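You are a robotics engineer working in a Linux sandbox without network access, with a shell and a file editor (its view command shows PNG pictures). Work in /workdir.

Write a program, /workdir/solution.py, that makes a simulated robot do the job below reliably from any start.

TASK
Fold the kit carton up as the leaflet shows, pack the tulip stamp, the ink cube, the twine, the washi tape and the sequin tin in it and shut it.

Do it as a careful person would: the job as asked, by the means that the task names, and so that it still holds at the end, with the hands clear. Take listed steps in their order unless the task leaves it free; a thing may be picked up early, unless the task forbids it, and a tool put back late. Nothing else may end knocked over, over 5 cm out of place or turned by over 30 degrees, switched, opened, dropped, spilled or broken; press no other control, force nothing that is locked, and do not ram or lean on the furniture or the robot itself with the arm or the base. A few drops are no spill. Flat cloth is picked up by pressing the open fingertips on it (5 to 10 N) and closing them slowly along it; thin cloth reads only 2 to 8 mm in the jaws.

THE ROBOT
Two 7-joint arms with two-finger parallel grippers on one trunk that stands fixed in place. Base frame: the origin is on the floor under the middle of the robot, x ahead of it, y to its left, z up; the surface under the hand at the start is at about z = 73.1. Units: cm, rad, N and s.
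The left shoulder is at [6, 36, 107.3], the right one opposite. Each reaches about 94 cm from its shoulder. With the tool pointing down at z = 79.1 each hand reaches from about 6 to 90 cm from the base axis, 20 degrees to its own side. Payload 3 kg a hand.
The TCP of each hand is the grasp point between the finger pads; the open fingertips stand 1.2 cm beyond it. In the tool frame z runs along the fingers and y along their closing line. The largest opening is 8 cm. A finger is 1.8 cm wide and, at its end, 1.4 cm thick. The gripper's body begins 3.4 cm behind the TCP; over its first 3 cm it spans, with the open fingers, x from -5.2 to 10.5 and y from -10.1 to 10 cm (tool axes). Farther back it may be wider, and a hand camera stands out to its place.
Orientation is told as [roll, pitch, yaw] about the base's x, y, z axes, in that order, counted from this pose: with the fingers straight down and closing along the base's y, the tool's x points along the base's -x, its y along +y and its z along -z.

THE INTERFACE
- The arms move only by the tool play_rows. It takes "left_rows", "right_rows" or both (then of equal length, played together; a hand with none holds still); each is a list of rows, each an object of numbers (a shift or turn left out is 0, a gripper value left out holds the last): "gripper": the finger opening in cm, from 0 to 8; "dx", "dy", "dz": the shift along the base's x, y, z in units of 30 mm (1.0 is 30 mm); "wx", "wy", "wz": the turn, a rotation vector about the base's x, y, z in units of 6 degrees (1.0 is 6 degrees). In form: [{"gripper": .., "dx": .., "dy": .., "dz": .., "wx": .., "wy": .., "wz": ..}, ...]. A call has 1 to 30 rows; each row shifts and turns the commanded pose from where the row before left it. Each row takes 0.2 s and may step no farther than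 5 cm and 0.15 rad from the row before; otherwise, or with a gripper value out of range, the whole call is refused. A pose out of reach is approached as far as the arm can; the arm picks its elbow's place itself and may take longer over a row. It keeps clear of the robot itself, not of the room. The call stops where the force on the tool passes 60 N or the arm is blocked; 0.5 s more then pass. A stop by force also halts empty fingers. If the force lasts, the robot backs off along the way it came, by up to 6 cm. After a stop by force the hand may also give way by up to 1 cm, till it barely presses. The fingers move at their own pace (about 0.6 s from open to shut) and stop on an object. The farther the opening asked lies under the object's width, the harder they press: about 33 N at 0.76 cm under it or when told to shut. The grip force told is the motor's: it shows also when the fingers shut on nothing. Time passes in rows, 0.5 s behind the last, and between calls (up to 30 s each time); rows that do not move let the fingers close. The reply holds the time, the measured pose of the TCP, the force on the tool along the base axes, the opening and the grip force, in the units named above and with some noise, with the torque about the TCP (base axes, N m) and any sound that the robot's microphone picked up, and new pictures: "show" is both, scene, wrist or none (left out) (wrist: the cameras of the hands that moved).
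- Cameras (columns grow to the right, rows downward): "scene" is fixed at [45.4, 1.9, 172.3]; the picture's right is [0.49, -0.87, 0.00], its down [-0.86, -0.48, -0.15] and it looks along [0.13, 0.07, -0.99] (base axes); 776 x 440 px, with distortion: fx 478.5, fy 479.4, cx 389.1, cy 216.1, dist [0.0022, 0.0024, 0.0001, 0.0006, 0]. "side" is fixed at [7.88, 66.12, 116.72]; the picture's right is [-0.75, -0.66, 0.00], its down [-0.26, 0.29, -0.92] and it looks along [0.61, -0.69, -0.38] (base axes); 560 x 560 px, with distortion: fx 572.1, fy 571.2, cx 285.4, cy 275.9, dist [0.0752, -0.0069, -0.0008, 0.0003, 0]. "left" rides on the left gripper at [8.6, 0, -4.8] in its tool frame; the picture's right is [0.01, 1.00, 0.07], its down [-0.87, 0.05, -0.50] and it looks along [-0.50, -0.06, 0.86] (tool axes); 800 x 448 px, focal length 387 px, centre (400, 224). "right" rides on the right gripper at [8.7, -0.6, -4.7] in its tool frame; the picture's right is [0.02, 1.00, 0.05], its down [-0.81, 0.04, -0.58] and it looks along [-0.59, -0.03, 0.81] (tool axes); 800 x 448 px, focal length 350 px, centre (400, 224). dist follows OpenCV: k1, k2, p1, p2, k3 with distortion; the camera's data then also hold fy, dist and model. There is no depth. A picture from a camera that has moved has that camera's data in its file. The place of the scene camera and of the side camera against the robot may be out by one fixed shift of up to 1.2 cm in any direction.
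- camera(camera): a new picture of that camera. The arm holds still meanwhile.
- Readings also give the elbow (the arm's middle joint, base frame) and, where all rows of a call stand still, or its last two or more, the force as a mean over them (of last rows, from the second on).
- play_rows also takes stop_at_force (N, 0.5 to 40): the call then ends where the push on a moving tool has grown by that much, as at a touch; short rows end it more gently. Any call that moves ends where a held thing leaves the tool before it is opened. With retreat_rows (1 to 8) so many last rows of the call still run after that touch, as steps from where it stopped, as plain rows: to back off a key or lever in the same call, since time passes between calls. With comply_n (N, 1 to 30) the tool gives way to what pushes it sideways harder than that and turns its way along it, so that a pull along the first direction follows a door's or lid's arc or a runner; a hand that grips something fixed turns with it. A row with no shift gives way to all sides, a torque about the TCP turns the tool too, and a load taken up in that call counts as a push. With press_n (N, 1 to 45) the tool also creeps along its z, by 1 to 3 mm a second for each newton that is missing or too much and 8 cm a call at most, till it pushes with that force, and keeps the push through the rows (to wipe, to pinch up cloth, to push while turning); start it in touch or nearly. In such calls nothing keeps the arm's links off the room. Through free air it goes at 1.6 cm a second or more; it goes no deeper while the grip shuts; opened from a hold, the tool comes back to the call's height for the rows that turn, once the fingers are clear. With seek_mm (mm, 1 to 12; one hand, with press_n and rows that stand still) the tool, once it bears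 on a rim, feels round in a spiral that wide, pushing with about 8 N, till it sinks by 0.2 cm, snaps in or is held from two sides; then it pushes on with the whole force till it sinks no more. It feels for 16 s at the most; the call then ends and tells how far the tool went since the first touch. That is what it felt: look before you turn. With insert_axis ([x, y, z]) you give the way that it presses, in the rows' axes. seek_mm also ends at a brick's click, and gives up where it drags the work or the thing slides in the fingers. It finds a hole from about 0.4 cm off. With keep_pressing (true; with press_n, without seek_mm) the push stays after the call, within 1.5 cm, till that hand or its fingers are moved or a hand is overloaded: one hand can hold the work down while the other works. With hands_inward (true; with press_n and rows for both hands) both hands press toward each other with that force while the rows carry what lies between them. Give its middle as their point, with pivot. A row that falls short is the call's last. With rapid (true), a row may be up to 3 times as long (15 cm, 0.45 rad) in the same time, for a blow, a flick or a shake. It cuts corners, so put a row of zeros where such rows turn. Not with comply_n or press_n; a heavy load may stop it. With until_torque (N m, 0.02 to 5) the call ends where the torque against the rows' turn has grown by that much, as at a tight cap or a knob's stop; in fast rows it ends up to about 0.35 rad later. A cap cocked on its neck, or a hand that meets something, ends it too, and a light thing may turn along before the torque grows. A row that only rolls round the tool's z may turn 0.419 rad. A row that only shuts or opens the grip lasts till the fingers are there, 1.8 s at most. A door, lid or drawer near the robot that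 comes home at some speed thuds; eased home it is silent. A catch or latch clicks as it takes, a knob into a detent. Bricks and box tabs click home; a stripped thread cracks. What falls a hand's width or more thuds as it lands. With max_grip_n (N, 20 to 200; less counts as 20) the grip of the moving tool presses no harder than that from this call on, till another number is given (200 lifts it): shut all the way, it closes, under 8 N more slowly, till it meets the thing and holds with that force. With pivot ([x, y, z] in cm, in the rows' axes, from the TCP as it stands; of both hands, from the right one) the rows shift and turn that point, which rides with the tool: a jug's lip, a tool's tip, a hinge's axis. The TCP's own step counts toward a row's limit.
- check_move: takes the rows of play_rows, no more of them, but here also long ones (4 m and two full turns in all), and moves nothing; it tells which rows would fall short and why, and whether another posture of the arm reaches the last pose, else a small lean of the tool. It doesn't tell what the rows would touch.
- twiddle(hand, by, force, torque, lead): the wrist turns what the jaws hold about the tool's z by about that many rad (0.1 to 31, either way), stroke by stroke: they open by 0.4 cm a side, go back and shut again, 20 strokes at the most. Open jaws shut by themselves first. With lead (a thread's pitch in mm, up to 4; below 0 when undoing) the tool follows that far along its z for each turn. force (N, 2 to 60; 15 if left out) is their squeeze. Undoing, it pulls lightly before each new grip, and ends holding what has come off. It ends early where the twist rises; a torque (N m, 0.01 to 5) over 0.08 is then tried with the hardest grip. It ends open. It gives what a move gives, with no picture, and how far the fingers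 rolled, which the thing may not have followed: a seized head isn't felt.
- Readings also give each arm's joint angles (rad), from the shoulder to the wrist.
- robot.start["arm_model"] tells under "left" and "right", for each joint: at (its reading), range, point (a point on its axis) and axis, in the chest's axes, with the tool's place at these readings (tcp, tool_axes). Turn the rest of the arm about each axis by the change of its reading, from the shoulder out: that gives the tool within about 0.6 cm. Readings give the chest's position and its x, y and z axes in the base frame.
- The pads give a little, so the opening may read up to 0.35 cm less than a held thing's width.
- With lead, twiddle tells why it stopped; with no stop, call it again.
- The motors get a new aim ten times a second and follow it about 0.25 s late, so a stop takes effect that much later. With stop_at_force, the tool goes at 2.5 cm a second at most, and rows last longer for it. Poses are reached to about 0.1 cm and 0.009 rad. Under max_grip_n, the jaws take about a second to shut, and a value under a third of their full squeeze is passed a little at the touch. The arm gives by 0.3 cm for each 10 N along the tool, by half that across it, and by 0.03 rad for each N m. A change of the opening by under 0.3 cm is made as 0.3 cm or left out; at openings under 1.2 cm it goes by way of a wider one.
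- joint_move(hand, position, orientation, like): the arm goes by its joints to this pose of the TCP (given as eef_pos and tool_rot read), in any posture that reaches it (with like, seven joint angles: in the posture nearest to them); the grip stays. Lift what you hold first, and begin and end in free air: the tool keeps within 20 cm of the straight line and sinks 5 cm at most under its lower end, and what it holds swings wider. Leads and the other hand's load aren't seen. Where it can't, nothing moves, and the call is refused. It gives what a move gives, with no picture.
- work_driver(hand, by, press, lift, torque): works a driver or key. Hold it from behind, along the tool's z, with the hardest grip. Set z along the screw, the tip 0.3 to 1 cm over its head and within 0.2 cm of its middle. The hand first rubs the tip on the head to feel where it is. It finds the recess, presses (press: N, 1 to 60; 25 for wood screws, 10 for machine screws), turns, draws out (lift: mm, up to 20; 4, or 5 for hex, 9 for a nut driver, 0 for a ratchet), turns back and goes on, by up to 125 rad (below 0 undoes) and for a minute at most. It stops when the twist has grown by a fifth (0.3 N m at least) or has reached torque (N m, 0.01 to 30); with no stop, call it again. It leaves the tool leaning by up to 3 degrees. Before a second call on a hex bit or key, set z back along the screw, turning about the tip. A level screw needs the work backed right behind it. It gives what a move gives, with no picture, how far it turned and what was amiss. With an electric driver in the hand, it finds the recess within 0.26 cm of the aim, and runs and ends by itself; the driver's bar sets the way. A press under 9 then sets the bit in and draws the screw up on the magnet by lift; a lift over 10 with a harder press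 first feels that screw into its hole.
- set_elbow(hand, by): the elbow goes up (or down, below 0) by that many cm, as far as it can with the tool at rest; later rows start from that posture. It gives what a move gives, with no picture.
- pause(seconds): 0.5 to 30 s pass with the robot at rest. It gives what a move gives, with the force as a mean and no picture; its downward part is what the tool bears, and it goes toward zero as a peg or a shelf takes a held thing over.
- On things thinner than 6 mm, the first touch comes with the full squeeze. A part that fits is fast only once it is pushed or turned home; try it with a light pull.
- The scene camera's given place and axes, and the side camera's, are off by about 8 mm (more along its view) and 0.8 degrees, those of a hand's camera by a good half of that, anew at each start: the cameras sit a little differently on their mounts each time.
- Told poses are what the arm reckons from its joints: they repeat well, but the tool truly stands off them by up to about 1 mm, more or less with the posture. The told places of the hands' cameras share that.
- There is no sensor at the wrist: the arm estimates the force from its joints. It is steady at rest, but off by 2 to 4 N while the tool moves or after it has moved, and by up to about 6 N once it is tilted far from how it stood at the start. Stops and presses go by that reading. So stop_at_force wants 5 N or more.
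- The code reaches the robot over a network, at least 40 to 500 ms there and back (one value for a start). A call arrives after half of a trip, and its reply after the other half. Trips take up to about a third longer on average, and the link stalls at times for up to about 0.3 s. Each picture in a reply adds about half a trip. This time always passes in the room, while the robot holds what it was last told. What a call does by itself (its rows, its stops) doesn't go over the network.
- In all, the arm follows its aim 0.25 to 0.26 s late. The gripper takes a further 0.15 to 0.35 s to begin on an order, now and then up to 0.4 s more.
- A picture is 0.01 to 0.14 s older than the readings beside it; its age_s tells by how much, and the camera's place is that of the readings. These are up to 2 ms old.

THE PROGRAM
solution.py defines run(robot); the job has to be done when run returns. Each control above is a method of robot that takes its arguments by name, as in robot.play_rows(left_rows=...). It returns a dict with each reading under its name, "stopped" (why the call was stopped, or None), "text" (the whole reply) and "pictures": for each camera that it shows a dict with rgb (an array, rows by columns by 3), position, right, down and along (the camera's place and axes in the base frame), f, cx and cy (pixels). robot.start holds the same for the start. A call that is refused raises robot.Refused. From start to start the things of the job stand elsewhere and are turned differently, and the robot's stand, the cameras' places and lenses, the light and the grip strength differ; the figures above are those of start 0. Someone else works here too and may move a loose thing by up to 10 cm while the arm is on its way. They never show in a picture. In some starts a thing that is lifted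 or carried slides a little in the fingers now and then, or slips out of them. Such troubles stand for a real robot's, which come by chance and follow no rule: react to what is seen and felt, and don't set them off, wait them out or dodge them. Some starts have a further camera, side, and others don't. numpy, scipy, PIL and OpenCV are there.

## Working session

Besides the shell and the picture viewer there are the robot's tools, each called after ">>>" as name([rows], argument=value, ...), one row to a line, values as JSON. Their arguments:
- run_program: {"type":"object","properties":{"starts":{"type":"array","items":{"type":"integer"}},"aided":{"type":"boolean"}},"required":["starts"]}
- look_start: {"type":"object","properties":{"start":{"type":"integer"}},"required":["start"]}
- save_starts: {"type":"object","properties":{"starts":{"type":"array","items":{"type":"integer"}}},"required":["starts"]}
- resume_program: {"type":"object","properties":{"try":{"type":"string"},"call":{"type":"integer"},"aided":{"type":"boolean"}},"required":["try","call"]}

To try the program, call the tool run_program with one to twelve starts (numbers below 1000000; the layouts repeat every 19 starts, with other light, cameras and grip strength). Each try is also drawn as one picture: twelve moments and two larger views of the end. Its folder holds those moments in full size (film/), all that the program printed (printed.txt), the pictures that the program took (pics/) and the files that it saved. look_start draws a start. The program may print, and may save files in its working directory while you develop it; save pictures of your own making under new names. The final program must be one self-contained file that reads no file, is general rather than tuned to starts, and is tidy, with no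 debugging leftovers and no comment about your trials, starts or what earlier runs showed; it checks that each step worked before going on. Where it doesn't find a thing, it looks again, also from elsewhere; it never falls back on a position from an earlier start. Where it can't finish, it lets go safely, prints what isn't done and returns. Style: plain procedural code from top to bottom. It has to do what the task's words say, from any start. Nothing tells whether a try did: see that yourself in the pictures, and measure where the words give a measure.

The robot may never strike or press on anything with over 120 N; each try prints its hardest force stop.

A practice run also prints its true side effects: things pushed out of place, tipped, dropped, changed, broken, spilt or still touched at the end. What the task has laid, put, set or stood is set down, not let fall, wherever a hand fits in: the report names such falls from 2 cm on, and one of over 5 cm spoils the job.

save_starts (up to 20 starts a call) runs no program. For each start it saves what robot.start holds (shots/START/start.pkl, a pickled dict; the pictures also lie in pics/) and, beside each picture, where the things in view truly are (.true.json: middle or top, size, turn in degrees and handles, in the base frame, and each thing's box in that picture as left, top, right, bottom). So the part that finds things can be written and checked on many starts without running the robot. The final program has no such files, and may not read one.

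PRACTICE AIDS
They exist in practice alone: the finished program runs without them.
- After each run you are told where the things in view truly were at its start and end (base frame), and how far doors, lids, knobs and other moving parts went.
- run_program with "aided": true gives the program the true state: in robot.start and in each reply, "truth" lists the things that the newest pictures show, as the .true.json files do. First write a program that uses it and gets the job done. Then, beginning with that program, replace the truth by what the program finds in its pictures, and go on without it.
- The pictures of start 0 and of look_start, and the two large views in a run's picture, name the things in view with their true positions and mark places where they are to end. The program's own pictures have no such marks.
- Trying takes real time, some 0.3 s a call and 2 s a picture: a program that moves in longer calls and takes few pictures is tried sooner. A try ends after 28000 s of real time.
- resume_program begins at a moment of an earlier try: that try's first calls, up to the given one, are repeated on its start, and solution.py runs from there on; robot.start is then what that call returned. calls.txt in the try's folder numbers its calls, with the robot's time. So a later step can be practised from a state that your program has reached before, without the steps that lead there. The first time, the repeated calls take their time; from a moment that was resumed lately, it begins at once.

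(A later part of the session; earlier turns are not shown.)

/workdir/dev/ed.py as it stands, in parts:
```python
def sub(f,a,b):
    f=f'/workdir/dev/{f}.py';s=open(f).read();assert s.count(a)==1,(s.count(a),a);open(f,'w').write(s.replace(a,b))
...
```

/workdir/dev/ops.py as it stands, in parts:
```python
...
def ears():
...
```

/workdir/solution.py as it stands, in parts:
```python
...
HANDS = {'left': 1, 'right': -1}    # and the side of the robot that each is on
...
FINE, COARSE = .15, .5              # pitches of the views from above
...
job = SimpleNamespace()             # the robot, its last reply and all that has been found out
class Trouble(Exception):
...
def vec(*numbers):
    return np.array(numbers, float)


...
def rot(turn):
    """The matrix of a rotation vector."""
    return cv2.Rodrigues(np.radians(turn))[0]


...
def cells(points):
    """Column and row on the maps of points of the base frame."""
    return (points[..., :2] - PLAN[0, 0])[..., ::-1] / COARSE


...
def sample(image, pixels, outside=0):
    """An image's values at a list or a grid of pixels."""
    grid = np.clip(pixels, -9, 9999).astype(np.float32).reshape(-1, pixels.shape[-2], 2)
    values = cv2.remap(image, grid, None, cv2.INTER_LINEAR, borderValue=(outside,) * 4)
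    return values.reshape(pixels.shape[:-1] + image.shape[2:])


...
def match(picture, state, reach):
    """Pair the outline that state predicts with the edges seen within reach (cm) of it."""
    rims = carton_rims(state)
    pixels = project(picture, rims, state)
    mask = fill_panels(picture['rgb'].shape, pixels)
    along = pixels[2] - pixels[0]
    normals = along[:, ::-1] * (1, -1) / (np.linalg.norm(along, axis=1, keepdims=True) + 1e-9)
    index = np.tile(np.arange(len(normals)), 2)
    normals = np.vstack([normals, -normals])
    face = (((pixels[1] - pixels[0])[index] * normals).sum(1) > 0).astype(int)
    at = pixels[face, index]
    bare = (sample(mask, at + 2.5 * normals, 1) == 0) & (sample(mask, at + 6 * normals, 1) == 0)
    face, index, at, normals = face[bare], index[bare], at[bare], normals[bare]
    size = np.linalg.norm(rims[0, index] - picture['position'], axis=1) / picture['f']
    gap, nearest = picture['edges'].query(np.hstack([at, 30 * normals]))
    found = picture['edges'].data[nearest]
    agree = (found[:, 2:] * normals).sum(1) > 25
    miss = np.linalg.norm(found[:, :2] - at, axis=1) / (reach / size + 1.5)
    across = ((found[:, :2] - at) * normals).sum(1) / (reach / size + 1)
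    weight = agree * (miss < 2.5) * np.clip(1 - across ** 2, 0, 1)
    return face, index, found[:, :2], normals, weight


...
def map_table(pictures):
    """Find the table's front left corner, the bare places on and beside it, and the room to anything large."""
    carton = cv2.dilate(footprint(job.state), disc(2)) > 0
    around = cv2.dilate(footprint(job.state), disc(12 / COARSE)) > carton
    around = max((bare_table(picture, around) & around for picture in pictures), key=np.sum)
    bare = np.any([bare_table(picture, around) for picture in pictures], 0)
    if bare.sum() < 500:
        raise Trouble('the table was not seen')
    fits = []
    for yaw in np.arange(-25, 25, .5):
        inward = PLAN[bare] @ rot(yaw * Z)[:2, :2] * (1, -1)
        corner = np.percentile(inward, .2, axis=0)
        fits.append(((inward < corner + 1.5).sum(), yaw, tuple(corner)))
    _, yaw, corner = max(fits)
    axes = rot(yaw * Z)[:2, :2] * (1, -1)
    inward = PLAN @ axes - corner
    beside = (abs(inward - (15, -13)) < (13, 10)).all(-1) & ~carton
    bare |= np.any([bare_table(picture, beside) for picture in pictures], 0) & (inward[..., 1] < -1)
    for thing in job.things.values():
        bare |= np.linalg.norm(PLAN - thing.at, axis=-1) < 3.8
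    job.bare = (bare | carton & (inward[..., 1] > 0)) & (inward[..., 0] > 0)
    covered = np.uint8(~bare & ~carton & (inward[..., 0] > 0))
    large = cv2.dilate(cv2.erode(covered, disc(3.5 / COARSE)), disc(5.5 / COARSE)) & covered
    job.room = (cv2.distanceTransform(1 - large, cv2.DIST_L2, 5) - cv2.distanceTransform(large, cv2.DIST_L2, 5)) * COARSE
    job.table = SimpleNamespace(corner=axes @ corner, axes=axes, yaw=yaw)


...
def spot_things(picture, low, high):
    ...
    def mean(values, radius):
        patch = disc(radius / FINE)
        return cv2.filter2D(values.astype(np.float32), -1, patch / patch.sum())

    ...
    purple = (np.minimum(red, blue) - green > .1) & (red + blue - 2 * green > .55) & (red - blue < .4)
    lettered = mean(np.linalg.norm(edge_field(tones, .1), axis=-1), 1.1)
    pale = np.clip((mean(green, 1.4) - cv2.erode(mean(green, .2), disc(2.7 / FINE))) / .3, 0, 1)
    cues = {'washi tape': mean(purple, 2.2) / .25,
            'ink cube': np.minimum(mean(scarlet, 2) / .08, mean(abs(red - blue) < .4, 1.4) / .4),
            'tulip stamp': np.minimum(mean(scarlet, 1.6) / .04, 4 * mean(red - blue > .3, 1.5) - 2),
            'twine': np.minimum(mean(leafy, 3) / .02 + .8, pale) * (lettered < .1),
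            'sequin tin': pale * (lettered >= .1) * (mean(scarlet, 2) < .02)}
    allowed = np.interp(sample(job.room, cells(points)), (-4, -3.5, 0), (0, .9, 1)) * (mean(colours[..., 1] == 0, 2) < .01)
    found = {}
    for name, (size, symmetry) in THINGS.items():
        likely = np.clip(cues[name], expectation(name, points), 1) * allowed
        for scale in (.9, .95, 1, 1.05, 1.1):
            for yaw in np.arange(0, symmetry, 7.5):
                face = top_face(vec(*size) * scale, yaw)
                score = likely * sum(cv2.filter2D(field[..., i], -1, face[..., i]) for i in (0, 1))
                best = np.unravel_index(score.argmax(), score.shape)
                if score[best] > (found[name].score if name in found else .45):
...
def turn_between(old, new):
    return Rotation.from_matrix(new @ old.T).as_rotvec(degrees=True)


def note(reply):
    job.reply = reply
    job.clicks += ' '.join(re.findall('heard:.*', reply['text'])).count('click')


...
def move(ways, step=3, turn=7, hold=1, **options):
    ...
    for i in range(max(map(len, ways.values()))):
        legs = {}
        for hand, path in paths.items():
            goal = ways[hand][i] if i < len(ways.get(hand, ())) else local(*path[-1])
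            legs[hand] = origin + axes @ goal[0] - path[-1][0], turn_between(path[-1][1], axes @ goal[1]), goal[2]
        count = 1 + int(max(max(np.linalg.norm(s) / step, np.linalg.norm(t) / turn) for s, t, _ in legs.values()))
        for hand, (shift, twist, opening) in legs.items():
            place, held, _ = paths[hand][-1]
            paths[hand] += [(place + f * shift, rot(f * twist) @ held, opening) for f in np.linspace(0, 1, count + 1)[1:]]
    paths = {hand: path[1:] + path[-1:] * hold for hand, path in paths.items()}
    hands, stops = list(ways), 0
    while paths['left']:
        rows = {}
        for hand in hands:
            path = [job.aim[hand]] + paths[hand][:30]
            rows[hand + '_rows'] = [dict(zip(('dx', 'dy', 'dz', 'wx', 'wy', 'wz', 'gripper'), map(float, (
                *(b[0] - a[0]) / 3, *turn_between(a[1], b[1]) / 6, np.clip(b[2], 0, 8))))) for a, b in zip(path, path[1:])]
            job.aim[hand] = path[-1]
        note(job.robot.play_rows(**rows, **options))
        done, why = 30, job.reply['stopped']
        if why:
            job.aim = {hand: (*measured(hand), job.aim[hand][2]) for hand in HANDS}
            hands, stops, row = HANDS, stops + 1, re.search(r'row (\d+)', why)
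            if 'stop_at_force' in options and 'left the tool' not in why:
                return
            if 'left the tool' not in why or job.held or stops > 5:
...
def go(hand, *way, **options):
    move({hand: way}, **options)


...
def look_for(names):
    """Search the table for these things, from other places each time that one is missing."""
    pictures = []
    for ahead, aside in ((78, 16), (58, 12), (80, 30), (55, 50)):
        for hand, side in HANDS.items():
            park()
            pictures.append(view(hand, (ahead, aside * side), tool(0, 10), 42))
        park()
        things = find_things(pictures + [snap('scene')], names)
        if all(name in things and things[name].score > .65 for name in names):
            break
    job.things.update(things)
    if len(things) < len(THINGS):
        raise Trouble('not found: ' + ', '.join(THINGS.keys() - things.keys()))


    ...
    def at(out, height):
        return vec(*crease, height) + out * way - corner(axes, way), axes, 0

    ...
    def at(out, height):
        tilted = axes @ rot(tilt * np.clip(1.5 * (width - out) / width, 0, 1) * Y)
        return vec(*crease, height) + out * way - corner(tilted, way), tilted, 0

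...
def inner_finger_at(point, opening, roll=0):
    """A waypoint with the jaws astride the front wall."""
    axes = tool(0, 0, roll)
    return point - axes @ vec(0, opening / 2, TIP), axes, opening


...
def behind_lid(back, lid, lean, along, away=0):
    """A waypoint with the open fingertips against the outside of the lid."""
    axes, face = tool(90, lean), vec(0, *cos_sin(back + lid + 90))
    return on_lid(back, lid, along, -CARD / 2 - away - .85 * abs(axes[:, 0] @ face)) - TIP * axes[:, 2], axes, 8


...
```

```bash
cd /workdir && sed -n 950,1453p solution.py
```

```text
    """From the TCP to the lowest edge of the shut fingertips, on their side that faces against way."""
    low = min((axes @ vec(i * .85, j * 1.4, TIP) for i in (1, -1) for j in (1, -1)), key=lambda c: c[2] + c @ way)
    return way * (low @ way) + Z * low[2]


def hold_down(hand, x, y, axes, depth=1.2):
    """Press the card on the table with open fingertips."""
    place = vec(x, y, CARD - corner(axes, X)[2])
    go(hand, (vec(x, y, 12), axes, 8), (place + Z, axes, 8))
    go(hand, (place - depth * Z, axes, 8), step=.3, hold=2)


def require(hand, least, *panels):
    """Check that these panels are folded at least so far."""
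    look(hand, *panels)
    for name in panels:
        if job.state[name] < least:
            raise Trouble(f'the {name} stands at only {job.state[name]:.0f} degrees')


def break_crease(hand, name, crease, width, axes, first=24, second=45):
    """Push against a flat panel's edge and lift it by friction, twice, so that it stays a little up."""
    way = PANELS[name][2]
    axes = rot(2 * np.cross(Z, way)) @ axes

    def at(out, height):
        return vec(*crease, height) + out * way - corner(axes, way), axes, 0

    def load(push, force):
        go(hand, at(width + .3, .5), at(width + .2, .03), at(width - push, .03), step=.3)
        for _ in range(3):
            felt = job.reply[hand + '_contact_force'] @ frame()[1] @ way
            if felt > force:
                break
            push += min(.6, (force + 3 - felt) / 14)
            go(hand, at(width - push, .03), step=.3)
        return push

    go(hand, at(width + 1, 11))
    look(hand, name)
    for _ in range(3):
        if job.state[name] > 11:
            return
        go(hand, at(width + 1, 1))
        push = load(.45, 8)
        go(hand, *[at(width * c - push, width * s) for c, s in map(cos_sin, np.linspace(3, first, 8))])
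        go(hand, at(width + 1, 1.5), at(width + 1, .6), step=.5)
        push = load(max(.4, push - .3), 5)
        go(hand, *[at(width * c - push + .14 * s, width * s - .4) for c, s in map(cos_sin, np.linspace(7, second, 12))],
           step=.4)
        job.state[name] = .6 * (second - 15)
        go(hand, at(width + 1, width * cos_sin(second)[1]), at(width + 1, 11), step=1.2)
        look(hand, name)
    require(hand, 9, name)


def fold_over(hand, name, crease, width, axes, angle, tilt):
    """Push a panel over to this angle and keep it there; it springs back to three fifths of that."""
    way = PANELS[name][2]

    def at(out, height):
        tilted = axes @ rot(tilt * np.clip(1.5 * (width - out) / width, 0, 1) * Y)
        return vec(*crease, height) + out * way - corner(tilted, way), tilted, 0

    def behind(angle):
        c, s = cos_sin(angle)
        if angle < 90:
            return at(width * c - .15 * s, max(.3, width * s - .9))
        return at((width - 1) * c - .15 * s, .15 + (width - 1) * s - .05 * c)

    go(hand, at(width + 1, 11))
    look(hand)
    go(hand, at(width + 1, 1.3))
    go(hand, at(width + 1, .3), *map(behind, np.linspace(17, 90, 14)), *map(behind, np.linspace(90, angle, 12)), step=.6)
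    dwell()
    job.state[name] = .57 * angle
    go(hand, *map(behind, np.linspace(angle, 90, 6)), at(1.5, width), at(1.5, 11), step=1.2)


def raise_sides():
    sides = [s for s in ENDS if job.state[ENDS[s] + ' side'] < 70]
    park(left=.5, right=1.4)
    come('left', vec(0, 13, 14), tool(90, 35), 8)
    come('right', vec(-12, -15, 14), tool(90, -20), 0)
    look('right')
    hold_down('left', 0, 2, tool(90, 35))
    for s in sides:
        if job.state[ENDS[s] + ' side'] < 12:
            go('right', (vec(12 * s, -15, 14), tool(90, -20), 0))
            break_crease('right', ENDS[s] + ' side', (8.17 * s, -6.5), WALL, tool(90, -15))
            go('right', (vec(12 * s, -15, 14), tool(90, -20), 0))
    go('right', (vec(-12, -15, 14), tool(90, -20), 0))
    lift('left')
    hold_down('left', -.7, 10.5, tool(0, 5))
    for s in sides:
        fold_over('right', ENDS[s] + ' side', (8.17 * s, -7), WALL, tool(90, -20), 163, -10)
        job.state.update({ENDS[s] + ' front ear': -25, ENDS[s] + ' back ear': -25})     # the floor levers them outward
    go('right', (vec(0, -14, 16), tool(90, -15), 8))
    lift('left')
    require('right', 70, 'near side', 'far side')


def fold_ear(hand, name, side, end):
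    """Sweep an ear inward with one finger, then pinch it against its side wall."""
    def behind(angle, out=0, rise=0):
        c, s = cos_sin(angle)
        ear, face = vec(-side * s, end * c, 0), vec(side * c, end * s, 0)
        c, s = cos_sin(np.clip(angle, 5, 90))
        axes = tool(np.degrees(np.arctan2(-end * s, -side * c)), -10)
        tip = vec(8.17 * side, 8.32 * end, 1.5 + rise) + 3.9 * ear + (.15 + out) * face
        return tip - 4 * vec(-side * s, end * c, 0) - axes @ vec(-.85, 0, TIP), axes, 8

    go(hand, behind(5, 5, 9), behind(5, 5))
    go(hand, *map(behind, np.linspace(5, 133, 20)), step=.8)
    place, axes, _ = behind(133)
    inward = (7.53 * side - place[0]) * X
    go(hand, *[(place + f * inward, axes, 8 - 6.26 * f) for f in np.linspace(.1, 1, 10)], hold=4)
    dwell()
    job.state[name] = 90
    go(hand, (place, axes, 3), *map(behind, (133, 120, 105, 90, 80)), behind(80, rise=9), step=1.5)


def fold_front_ears():
    come('left', vec(0, 18, 13), tool(0, 5), 8)
    come('right', vec(0, -14, 16), tool(90, -15), 8)
    look('right')
    hold_down('left', 0, 18, tool(0, 5))
    for s in (1, -1):
        if job.state[ENDS[s] + ' front ear'] < 60:
            look('right')
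            fold_ear('right', ENDS[s] + ' front ear', s, -1)
    go('right', (vec(0, -16, 16), tool(90, -15), 8))
    lift('left')
    require('right', 60, 'near front ear', 'far front ear')


def fold_back_ears():
    come('right', vec(0, -14, 16), tool(90, -15), 8)
    come('left', vec(-8, 22, 14), tool(0, -10), 8)
    look('right')
    hold_down('right', 0, -12, tool(90, -20))
    for s in (-1, 1):
        if job.state[ENDS[s] + ' back ear'] < 60:
            look('left')
            fold_ear('left', ENDS[s] + ' back ear', s, 1)
    go('left', (vec(0, 20, 16), tool(-45, 0), 8))
    lift('right')
    require('left', 60, 'near back ear', 'far back ear')


def on_front(wall, top, reach):
    """A point on the outside of the inner wall, with the front wall and the wall top at these angles."""
    point = vec(0, -8.68, CARD / 2)
    for angle, length in ((wall, WALL), (wall + min(top - 8, 92), .66), (wall + top, reach)):
        c, s = cos_sin(angle)
        point = point + length * vec(0, -c, s)
    return point - CARD / 2 * vec(0, s, c)


def raise_front():
    def tip_at(point, lean=2):
        axes = tool(0, 0, lean)
        return point - axes @ vec(0, 1.4, TIP), axes, 0

    def behind(wall, top=42):
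        point = on_front(wall, top, 4.86) - 1.3 * Z if wall + top < 88 else on_front(wall, top, 3.56)
        return tip_at(point + .2 * Y, 2 + .35 * max(0, wall - 46))

    come('left', vec(0, 12, 13), tool(0, 5), 8)
    come('right', vec(0, -22, 14), tool(0, 5), 0)
    look('right')
    hold_down('left', -.2, 11.5, tool(0, 5))
    if job.state['front'] < 10:
        break_crease('right', 'top', (0, -13.9), 5.4, tool(0, 5), second=62)
    go('right', tip_at(vec(0, -20.2, 6)), tip_at(vec(0, -20.2, 2)))
    go('right', tip_at(vec(0, -20.2, .7)), *[behind(0, top) for top in (22, 28, 35)],
       *map(behind, np.linspace(3, 91, 22)), step=.7)
    dwell()
    job.state.update(front=54, top=20, inner=3)
    go('right', *[behind(*angles) for angles in np.linspace((90, 42), (45, 18), 8)], tip_at(vec(0, -17, 12)), step=1)
    go('right', (vec(0, -18, 16), tool(0), 6))
    lift('left')
    require('right', 35, 'front')


def inner_finger_at(point, opening, roll=0):
    """A waypoint with the jaws astride the front wall."""
    axes = tool(0, 0, roll)
    return point - axes @ vec(0, opening / 2, TIP), axes, opening


def roll_inner_wall():
    """Push the front wall upright and the inner wall over the ears, till both are between the jaws."""
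    def pushing(first, last, count):
        return [inner_finger_at(on_front(wall, top, 4) - 1.4 * Y, 6) for wall, top in np.linspace(first, last, count)]

    if job.state['top'] + job.state['inner'] < 75:
        go('right', (vec(0, -21, 13), tool(0), 6))
        go('right', *pushing((42, 18), (90, 45), 14), *pushing((91, 50), (91, 93), 10),
           *pushing((91, 90), (91, 62), 6), *pushing((91, 62), (91, 90), 6), step=.7)
        go('right', *[inner_finger_at(on_front(91, *bend), 6) for bend in np.linspace((93, 2.7), (125, 3.4), 8)])
        go('right', *[inner_finger_at(on_front(90, 125, 3.4), opening) for opening in np.linspace(6, 4, 6)])
    else:
        go('right', inner_finger_at(vec(0, -5, 11), 8))
        go('right', inner_finger_at(vec(0, -5, 3), 8), *[inner_finger_at(vec(0, y - 8.9, 4.5), y) for y in np.linspace(8, 4, 9)],
           inner_finger_at(on_front(90, 125, 3.4), 4), step=.6)
    job.state.update(top=45, inner=62)
    points = [on_front(90, *bend) for bend in np.linspace((125, 3.4), (155, 4.4), 14)]
    go('right', *[inner_finger_at(point, point[1] + 9.13) for point in points], hold=2)


def seat_tabs(depth):
    """Squeeze the inner wall against the ears. Keep its tabs over their slots with a fingertip, and press with the palm."""
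    def at(y, z, opening, roll=0):
        return inner_finger_at(vec(0, y, z), opening, roll)

    gap = job.reply['right_finger_gap']
    squeeze = np.linspace((gap, -9), (.9, 0), 8)    # the roll lifts the tabs, which drag on the floor
    go('right', at(gap - 8.85, 1.3, gap + .6, -9), turn=3)
    go('right', *[at(opening - 8.87, 1.3, opening, roll) for opening, roll in squeeze], hold=0)
    nudge('right', opening=0, hold=4)
    if job.reply['right_finger_gap'] < 1.05:
        go('right', at(-8, 1.3, 1.25, -4), hold=3)
        go('right', at(-8.4, 1, 1.25, -8), *[at(y, -depth, 1.25, roll) for y, roll in ((-8.6, -9), (-9.2, -12), (-8.2, -8))],
           step=.15, turn=1, hold=2)
    go('right', at(-7.87, 1.2, 1.6), step=.3, hold=2)


def lock_front():
    come('left', vec(0, 19, 13), tool(0, 5), 8)
    come('right', vec(0, -18, 16), tool(0), 6)
    look('right', 'front')
    hold_down('left', -.4, 19, tool(0, 5))
    look('right')
    if job.clicks:
        go('right', (vec(0, -8.35, 12), tool(0), 5), (vec(0, -8.35, 3), tool(0), 5))
    else:
        roll_inner_wall()
    for depth in (.6, .8, .9, .9):
        if not job.clicks:
            seat_tabs(depth)
    if not job.clicks:
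        raise Trouble('the tabs did not click')
    job.state.update({'front': 90, 'top': 82, 'inner': 98, 'near side': 90, 'far side': 90})
    free_tray()
    lift('left')
    require('right', 80, 'front')
    job.locked = ['near side', 'far side', 'near front ear', 'far front ear', 'front', 'top', 'inner']


def tray_pose():
    """Where the tray is finished: drawn to the right if there is room, so that its lid lies between the arms."""
    goal = work_pose()
    y = np.clip(-8, goal['y'] - 9, goal['y'])
    room = room_for(vec([goal['x'], y - 12, 0]), tool(90, -35))[0]
    return {**goal, 'y': y + np.clip(4 - room, 0, 4), 'yaw': 0}


def hold_tray():
    """Grip the front wall with the right hand and draw the tray to its place."""
    come('right', vec(0, -8.35, 14), tool(0), 4)
    look('right', 'back')
    go('right', (vec(0, -8.35, 10), tool(0), 4), (vec(0, -8.35, 3.7), tool(0), 4))
    nudge('right', opening=0, hold=4, max_grip_n=25)
    if not .3 < job.reply['right_finger_gap'] < 1.6:
        raise Trouble('the front wall was not gripped')
    job.state = tray_pose()
    tip_tray(0)


def tip_tray(angle):
    go('right', (-8.83 * Y + rot(angle * X) @ vec(0, .48, 3.7), tool(0, 0, angle), 0), step=1, turn=2)


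def free_tray():
    """Let go of the front wall and press on it with the palm, since a grip lets its tabs work up in their slots."""
    nudge('right', opening=5, hold=3, max_grip_n=200)
    go('right', (vec(0, -8.35, .7), tool(0), 5), step=.25)
    dwell()
    lift('right', 16)


def on_lid(back, lid, along, inward=0):
    """A point so far along the lid and toward its inner side, with the back wall and the lid at these angles."""
    c, s = cos_sin(back + lid)
    return vec(0, 8.68, CARD / 2) + WALL * vec(0, *cos_sin(back)) + along * vec(0, c, s) + inward * vec(0, -s, c)


def behind_lid(back, lid, lean, along, away=0):
    """A waypoint with the open fingertips against the outside of the lid."""
    axes, face = tool(90, lean), vec(0, *cos_sin(back + lid + 90))
    return on_lid(back, lid, along, -CARD / 2 - away - .85 * abs(axes[:, 0] @ face)) - TIP * axes[:, 2], axes, 8


def raise_back():
    """Tip the tray so that the lid leaves the table, slip the fingers under it and push the back wall up."""
    lean, along = (62, 14) if job.state['flap'] > 30 else (55, 18.5)
    place, axes, _ = behind_lid(11, 0, lean, along)
    hold_tray()
    come('left', vec(0, 39, 18), tool(90, 20), 8)
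    go('left', (vec(0, 39, place[2]), axes, 8))
    tip_tray(14)
    go('left', (place, axes, 8), step=2)
    tip_tray(0)
    go('left', *[behind_lid(*angles, lean, along) for angles in np.linspace((11, 0), (90, 13), 20)])
    dwell()
    job.state['back'] = 35
    go('left', *[behind_lid(*angles, lean, along) for angles in np.linspace((90, 13), (18, 0), 16)],
       behind_lid(18, 0, lean, 25))
    free_tray()
    require('right', 18, 'back')


def lay_lid_back():
    """Press the lid on the table, where its wings and flap can be creased."""
    axes = tool(90, 20)
    way = [(on_lid(back, 0, 14, CARD / 2) - corner(axes, Y), axes, 8) for back in (*range(50, 4, -4), 4, 3, 2, 1, 0)]
    come('left', vec(0, 24, 23), axes, 8)
    go('left', *way)
    job.state['back'] = 3
    lift('left')


def fold_wings():
    wings = [s for s in ENDS if job.state[ENDS[s] + ' wing'] < 80]
    if job.state['back'] > 15:
        hold_tray()
        lay_lid_back()
        free_tray()
    park(left=.3, right=1)
    come('left', vec(0, 38, 16), tool(0, 5), 0)
    come('right', vec(0, 12, 16), tool(90, -18), 8)
    look('right')
    hold_down('right', 0, 16.3, tool(90, -18), 1.5)
    if job.state['flap'] < 12:
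        break_crease('left', 'flap', (0, 30.06), FLAP, tool(0, 5), 27, 50)
    for s in wings[::-1]:
        if job.state[ENDS[s] + ' wing'] < 12:
            go('left', (vec(12 * s, 36, 14), tool(90, 20), 0))
            break_crease('left', ENDS[s] + ' wing', (7.72 * s, 26.3), 4.18, tool(90, 20), 27, 50)
            go('left', (vec(12 * s, 36, 14), tool(90, 20), 0))
    lift('right', 6)
    hold_down('right', 0, 13.6, tool(90, -18))
    for s in wings:
        go('left', (vec(12 * s, 36, 14), tool(90, 20), 0))
        fold_over('left', ENDS[s] + ' wing', (7.72 * s, 25.5), 4.18, tool(90, 18), 166, 3)
        go('left', (vec(9 * s, 36, 14), tool(90, 20), 0))
    go('left', (vec(0, 36, 18), tool(90, 25), 8))
    lift('right', 16)
    require('left', 80, 'near wing', 'far wing')


def fold_flap():
    come('left', vec(0, 38, 14), tool(0), 0)
    if job.state['flap'] < 10:
        come('right', vec(0, 12, 16), tool(90, -18), 8)
        hold_down('right', 0, 16.3, tool(90, -18), 1.5)
        break_crease('left', 'flap', (0, 30.06), FLAP, tool(0, 5), 27, 50)
        lift('right', 16)
    hold_tray()
    fold_over('left', 'flap', (0, 30.06), FLAP, tool(0, 5), 95, 0)
    go('left', (vec(0, 36, 16), tool(0), 8))
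    free_tray()
    look('left', 'back')
    require('left', 35, 'flap')


def lid_ajar():
    """The angle by which the lid stands open: an open and a shut carton are tried on the view from above."""
    park()
    before, states = job.state, []
    for back, lid, flap in ((45, 20, 58), (88, 91, 88)):
        job.state = {**before, 'back': back, 'lid': lid, 'flap': flap}
        pictures = look('left', 'back')
        states.append(job.state)
    job.state = max(states, key=lambda state: agreement(pictures, state))
    come('right', vec(0, -10, 18), tool(0), 8)
    look('right', 'lid')
    return 180 - job.state['back'] - job.state['lid']


def tuck_lid():
    """The left hand swings the lid over, and the right one steers the flap in behind the front wall."""
    def fingertip_at(point, roll=11, opening=4.4):
        axes = tool(0, 0, roll)
        return point - axes @ vec(0, -opening / 2, TIP), axes, opening

    def on_flap(lid, flap):
        c, s = cos_sin(flap)
        return fingertip_at(on_lid(90, lid, LID + 2.2 * c, 2.2 * s) + CARD / 2 * vec(0, *cos_sin(lid + flap)))

    def backing(y, z):
        return vec(0, y, z) - tool(90, 55) @ vec(.85, 0, TIP), tool(90, 55), 8

    def backstop(y, z):
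        return vec(0, y, z) - tool(90, -35) @ vec(-.85, 0, TIP), tool(90, -35), 8

    if np.linalg.norm(frame(tray_pose())[0] - frame()[0]) > 3:
        hold_tray()
        nudge('right', opening=3, hold=3, max_grip_n=200)
    come('right', vec(0, -10, 18), tool(90, -18), 8)
    look('right')
    low = np.clip(job.state['back'] - 4, 12, 18)
    come('left', vec(0, 44, 22), tool(90, 20), 8)
    go('left', behind_lid(low, 0, 62, 28))
    go('right', backstop(-10.5, 9), backstop(-10.5, 3.8))
    go('right', backstop(-8.85, 3.8), step=.4)
    go('left', behind_lid(low, 0, 62, 14))
    go('left', *[behind_lid(*angles, 60, 14) for angles in np.linspace((low, 0), (90, 10), 20)])
    go('left', *[behind_lid(90, lid, 60, np.interp(lid, (30, 46), (14, 6))) for lid in (10, 15, 20, 25, *range(30, 47, 2))])
    go('left', *[behind_lid(90, lid, 68, 6) for lid in (46, 51, 56)])
    go('right', backstop(-10.5, 3.8), (vec(0, -14.2, 7.3), tool(90, -27), 8), step=.8)
    go('left', *[behind_lid(90, lid, 68, 6) for lid in (61, 66)])
    job.state.update(back=90, lid=63)
    place, axes, opening = on_flap(72, 60)
    go('right', (vec(0, -14.2, 16), tool(90, -27), opening), (place + vec(0, -4, 6), axes, opening),
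       (place + 4 * Z, axes, opening))
    go('right', on_flap(72, 60), step=.7)
    go('left', behind_lid(90, 66, 68, 6, 2), backing(12, 9), backing(12, 4.4), backing(8.85, 4.4), step=1)
    for first, last in (((72, 60), (72, 85)), ((72, 85), (72, 106)), ((72, 106), (79, 103))):
        go('right', *[on_flap(*angles) for angles in np.linspace(first, last, 6)])
    nudge('right', opening=8, hold=2)
    job.state.update(lid=90, flap=90)
    go('right', fingertip_at(vec(0, -11.5, 6.5), 8, 8), fingertip_at(vec(0, -11.5, 4.5), 8, 8), step=.5)
    dwell(4)
    lift('right', 18)
    go('left', backing(12, 4.4), backing(16, 12), step=1.5)


def shut():
    """Tuck the lid in and press it home."""
    if lid_ajar() > 7:
        tuck_lid()
        if lid_ajar() > 12:
            raise Trouble('the flap did not go in')
    home = vec(0, -5.3, WALL + CARD + TIP + .2)
    go('right', (home + 6 * Z, tool(0), 0), hold=3)
    go('right', (home, tool(0), 0), step=.3)
    dwell(4)
    stuck = measured('right')[0][2] > job.aim['right'][0][2] + .4
    lift('right', 18)
    if lid_ajar() > 7 or stuck:
        raise Trouble('the lid did not go home')
    park()


# ---------------------------------------------------------------- the job

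FOLDS = [raise_sides, fold_front_ears, fold_back_ears, raise_front, lock_front, raise_back, fold_wings, fold_flap, raise_back]


def let_go():
    """Put back what is held, free both hands and lift them clear."""
    dwell(2)
    held, job.held = job.held, None
    if held:
        hand, thing = held.origin[0], job.things[held.name]
        thing.at, thing.doubt = measured(hand)[0][:2], 15
        if job.reply[hand + '_finger_gap'] > EMPTY:
            job.held = held
            set_down(*held.origin)
    for hand in HANDS:
        if job.aim[hand][2] < 8:
            nudge(hand, opening=8, hold=4, max_grip_n=200)
    for hand in HANDS:
        lift(hand, 18)


def attempt(step):
    """Do a step, and again if it goes wrong. Tells whether it worked."""
    for _ in range(15 if step in (lay_out, pack) else 6):
        try:
            park()
            if step in FOLDS:
                make_room()
            step()
            return True
        except (Trouble, job.robot.Refused) as trouble:
            print(f'{step.__name__}: {trouble}')
        try:
            let_go()
        except (Trouble, job.robot.Refused) as trouble:
            print(f'letting go: {trouble}')
    return False


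def run(robot):
    job.robot, job.reply = robot, robot.start
    job.clicks, job.held, job.things, job.locked, job.packed = 0, None, {}, [], []
    job.state = {'x': 0, 'y': 0, 'yaw': 0, 'z': 73, **dict.fromkeys(PANELS, 0),
                 **{(camera, i): 0 for camera in ('scene', *HANDS) for i in range(6)}}
    job.room = np.full(PLAN.shape[:2], 99, np.float32)
    job.aim, job.mounts, job.shoulders = {}, {}, {}
    for hand in HANDS:
        (place, axes), camera = measured(hand), robot.start['pictures'][hand]
        job.aim[hand] = place, axes, 8
        job.mounts[hand] = (camera['position'] - place) @ axes, camera['along'] @ axes
        job.shoulders[hand] = vec(*robot.start['chest position']) + robot.start['arm_model'][hand]['point'][0]
    steps = [survey, lay_out, *FOLDS, pack, shut]
    for i, step in enumerate(steps):
        if not attempt(step):
            print('Not done:', ', '.join(left.__name__ for left in steps[i:]))
            return
    print('The carton is folded, packed and shut.')
```

```bash
cd /workdir/dev && cat ed.py && cat ../final.sh && python3 - <<'EOF'
from ed import *
sub('p1', "gap, nearest = picture['edges']", "_, nearest = picture['edges']")
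sub('p4', """    for hand, side in HANDS.items():
        distance =""", """    for hand in HANDS:
        distance =""")
sub('p2', """    job.room = (cv2.distanceTransform(1 - large, cv2.DIST_L2, 5) - cv2.distanceTransform(large, cv2.DIST_L2, 5)) * COARSE
""", """    outside, inside = (cv2.distanceTransform(mask, cv2.DIST_L2, 5) for mask in (1 - large, large))
    job.room = (outside - inside) * COARSE
""")
sub('p2', """    allowed = np.interp(sample(job.room, cells(points)), (-4, -3.5, 0), (0, .9, 1)) * (mean(colours[..., 1] == 0, 2) < .01)
""", """    shown = mean(colours[..., 1] == 0, 2) < .01
    allowed = np.interp(sample(job.room, cells(points)), (-4, -3.5, 0), (0, .9, 1)) * shown
""")
sub('p3', """            paths[hand] += [(place + f * shift, rot(f * twist) @ held, opening) for f in np.linspace(0, 1, count + 1)[1:]]
""", """            paths[hand] += [(place + f * shift, rot(f * twist) @ held, opening)
                            for f in np.linspace(0, 1, count + 1)[1:]]
""")
sub('p3', """            rows[hand + '_rows'] = [dict(zip(('dx', 'dy', 'dz', 'wx', 'wy', 'wz', 'gripper'), map(float, (
                *(b[0] - a[0]) / 3, *turn_between(a[1], b[1]) / 6, np.clip(b[2], 0, 8))))) for a, b in zip(path, path[1:])]
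""", """            rows[hand + '_rows'] = list(map(row_between, path, path[1:]))
""")
sub('p3', """def note(reply):""", """def row_between(old, new):
    \"\"\"The row that leads from one waypoint of the base frame to the next.\"\"\"
    numbers = *(new[0] - old[0]) / 3, *turn_between(old[1], new[1]) / 6, np.clip(new[2], 0, 8)
    return dict(zip(('dx', 'dy', 'dz', 'wx', 'wy', 'wz', 'gripper'), map(float, numbers)))


def note(reply):""")
sub('p5', """    go(hand, at(width + 1, .3), *map(behind, np.linspace(17, 90, 14)), *map(behind, np.linspace(90, angle, 12)), step=.6)
""", """    go(hand, at(width + 1, .3), *map(behind, (*np.linspace(17, 90, 14), *np.linspace(90, angle, 12))), step=.6)
""")
sub('p5', """        go('right', inner_finger_at(vec(0, -5, 3), 8), *[inner_finger_at(vec(0, y - 8.9, 4.5), y) for y in np.linspace(8, 4, 9)],
""", """        go('right', inner_finger_at(vec(0, -5, 3), 8),
           *[inner_finger_at(vec(0, opening - 8.9, 4.5), opening) for opening in np.linspace(8, 4, 9)],
""")
sub('p5', '''    """Squeeze the inner wall against the ears. Keep its tabs over their slots with a fingertip, and press with the palm."""
''', '''    """Squeeze the inner wall to the ears. A fingertip keeps its tabs over their slots while the palm presses."""
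''')
sub('p5', """        go('right', at(-8.4, 1, 1.25, -8), *[at(y, -depth, 1.25, roll) for y, roll in ((-8.6, -9), (-9.2, -12), (-8.2, -8))],
           step=.15, turn=1, hold=2)
""", """        rocking = [at(y, -depth, 1.25, roll) for y, roll in ((-8.6, -9), (-9.2, -12), (-8.2, -8))]
        go('right', at(-8.4, 1, 1.25, -8), *rocking, step=.15, turn=1, hold=2)
""")
sub('p5', """    go('left', *[behind_lid(90, lid, 60, np.interp(lid, (30, 46), (14, 6))) for lid in (10, 15, 20, 25, *range(30, 47, 2))])
""", """    go('left', *[behind_lid(90, lid, 60, np.interp(lid, (30, 46), (14, 6)))
                 for lid in (*range(10, 30, 5), *range(30, 47, 2))])
""")
sub('p6', """FOLDS = [raise_sides, fold_front_ears, fold_back_ears, raise_front, lock_front, raise_back, fold_wings, fold_flap, raise_back]
""", """FOLDS = [raise_sides, fold_front_ears, fold_back_ears, raise_front, lock_front,
         raise_back, fold_wings, fold_flap, raise_back]
""")
EOF
cd .. && cp solution.py /tmp/before.py && ./final.sh && diff /tmp/before.py solution.py; awk 'length>120' solution.py; python3 -c "import solution"; python3 -m pyflakes solution.py 2>&1 | head
```

```text
def sub(f,a,b):
    f=f'/workdir/dev/{f}.py';s=open(f).read();assert s.count(a)==1,(s.count(a),a);open(f,'w').write(s.replace(a,b))
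def fn(f,name,text):
    f=f'/workdir/dev/{f}.py';s=open(f).read();a=s.index(f'\ndef {name}(')+1;b=s.find('\n\n\n',a);b=len(s)-1 if b<0 else b;open(f,'w').write(s[:a]+text.strip('\n')+s[b:])
#!/bin/bash
cat dev/p[1-6].py | grep -v '#D$' > solution.py && python3 -m py_compile solution.py
231c231
<     gap, nearest = picture['edges'].query(np.hstack([at, 30 * normals]))
---
>     _, nearest = picture['edges'].query(np.hstack([at, 30 * normals]))
329c329,330
<     job.room = (cv2.distanceTransform(1 - large, cv2.DIST_L2, 5) - cv2.distanceTransform(large, cv2.DIST_L2, 5)) * COARSE
---
>     outside, inside = (cv2.distanceTransform(mask, cv2.DIST_L2, 5) for mask in (1 - large, large))
>     job.room = (outside - inside) * COARSE
379c380,381
<     allowed = np.interp(sample(job.room, cells(points)), (-4, -3.5, 0), (0, .9, 1)) * (mean(colours[..., 1] == 0, 2) < .01)
---
>     shown = mean(colours[..., 1] == 0, 2) < .01
>     allowed = np.interp(sample(job.room, cells(points)), (-4, -3.5, 0), (0, .9, 1)) * shown
428a431,436
> def row_between(old, new):
>     """The row that leads from one waypoint of the base frame to the next."""
>     numbers = *(new[0] - old[0]) / 3, *turn_between(old[1], new[1]) / 6, np.clip(new[2], 0, 8)
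>     return dict(zip(('dx', 'dy', 'dz', 'wx', 'wy', 'wz', 'gripper'), map(float, numbers)))
> 
> 
451c459,460
<             paths[hand] += [(place + f * shift, rot(f * twist) @ held, opening) for f in np.linspace(0, 1, count + 1)[1:]]
---
>             paths[hand] += [(place + f * shift, rot(f * twist) @ held, opening)
>                             for f in np.linspace(0, 1, count + 1)[1:]]
458,459c467
<             rows[hand + '_rows'] = [dict(zip(('dx', 'dy', 'dz', 'wx', 'wy', 'wz', 'gripper'), map(float, (
<                 *(b[0] - a[0]) / 3, *turn_between(a[1], b[1]) / 6, np.clip(b[2], 0, 8))))) for a, b in zip(path, path[1:])]
---
>             rows[hand + '_rows'] = list(map(row_between, path, path[1:]))
696c704
<     for hand, side in HANDS.items():
---
>     for hand in HANDS:
1023c1031
<     go(hand, at(width + 1, .3), *map(behind, np.linspace(17, 90, 14)), *map(behind, np.linspace(90, angle, 12)), step=.6)
---
>     go(hand, at(width + 1, .3), *map(behind, (*np.linspace(17, 90, 14), *np.linspace(90, angle, 12))), step=.6)
1154c1162,1163
<         go('right', inner_finger_at(vec(0, -5, 3), 8), *[inner_finger_at(vec(0, y - 8.9, 4.5), y) for y in np.linspace(8, 4, 9)],
---
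>         go('right', inner_finger_at(vec(0, -5, 3), 8),
>            *[inner_finger_at(vec(0, opening - 8.9, 4.5), opening) for opening in np.linspace(8, 4, 9)],
1162c1171
<     """Squeeze the inner wall against the ears. Keep its tabs over their slots with a fingertip, and press with the palm."""
---
>     """Squeeze the inner wall to the ears. A fingertip keeps its tabs over their slots while the palm presses."""
1173,1174c1182,1183
<         go('right', at(-8.4, 1, 1.25, -8), *[at(y, -depth, 1.25, roll) for y, roll in ((-8.6, -9), (-9.2, -12), (-8.2, -8))],
<            step=.15, turn=1, hold=2)
---
>         rocking = [at(y, -depth, 1.25, roll) for y, roll in ((-8.6, -9), (-9.2, -12), (-8.2, -8))]
>         go('right', at(-8.4, 1, 1.25, -8), *rocking, step=.15, turn=1, hold=2)
1359c1368,1369
<     go('left', *[behind_lid(90, lid, 60, np.interp(lid, (30, 46), (14, 6))) for lid in (10, 15, 20, 25, *range(30, 47, 2))])
---
>     go('left', *[behind_lid(90, lid, 60, np.interp(lid, (30, 46), (14, 6)))
>                  for lid in (*range(10, 30, 5), *range(30, 47, 2))])
1398c1408,1409
< FOLDS = [raise_sides, fold_front_ears, fold_back_ears, raise_front, lock_front, raise_back, fold_wings, fold_flap, raise_back]
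---
> FOLDS = [raise_sides, fold_front_ears, fold_back_ears, raise_front, lock_front,
>          raise_back, fold_wings, fold_flap, raise_back]
python3.13: No module named pyflakes
```

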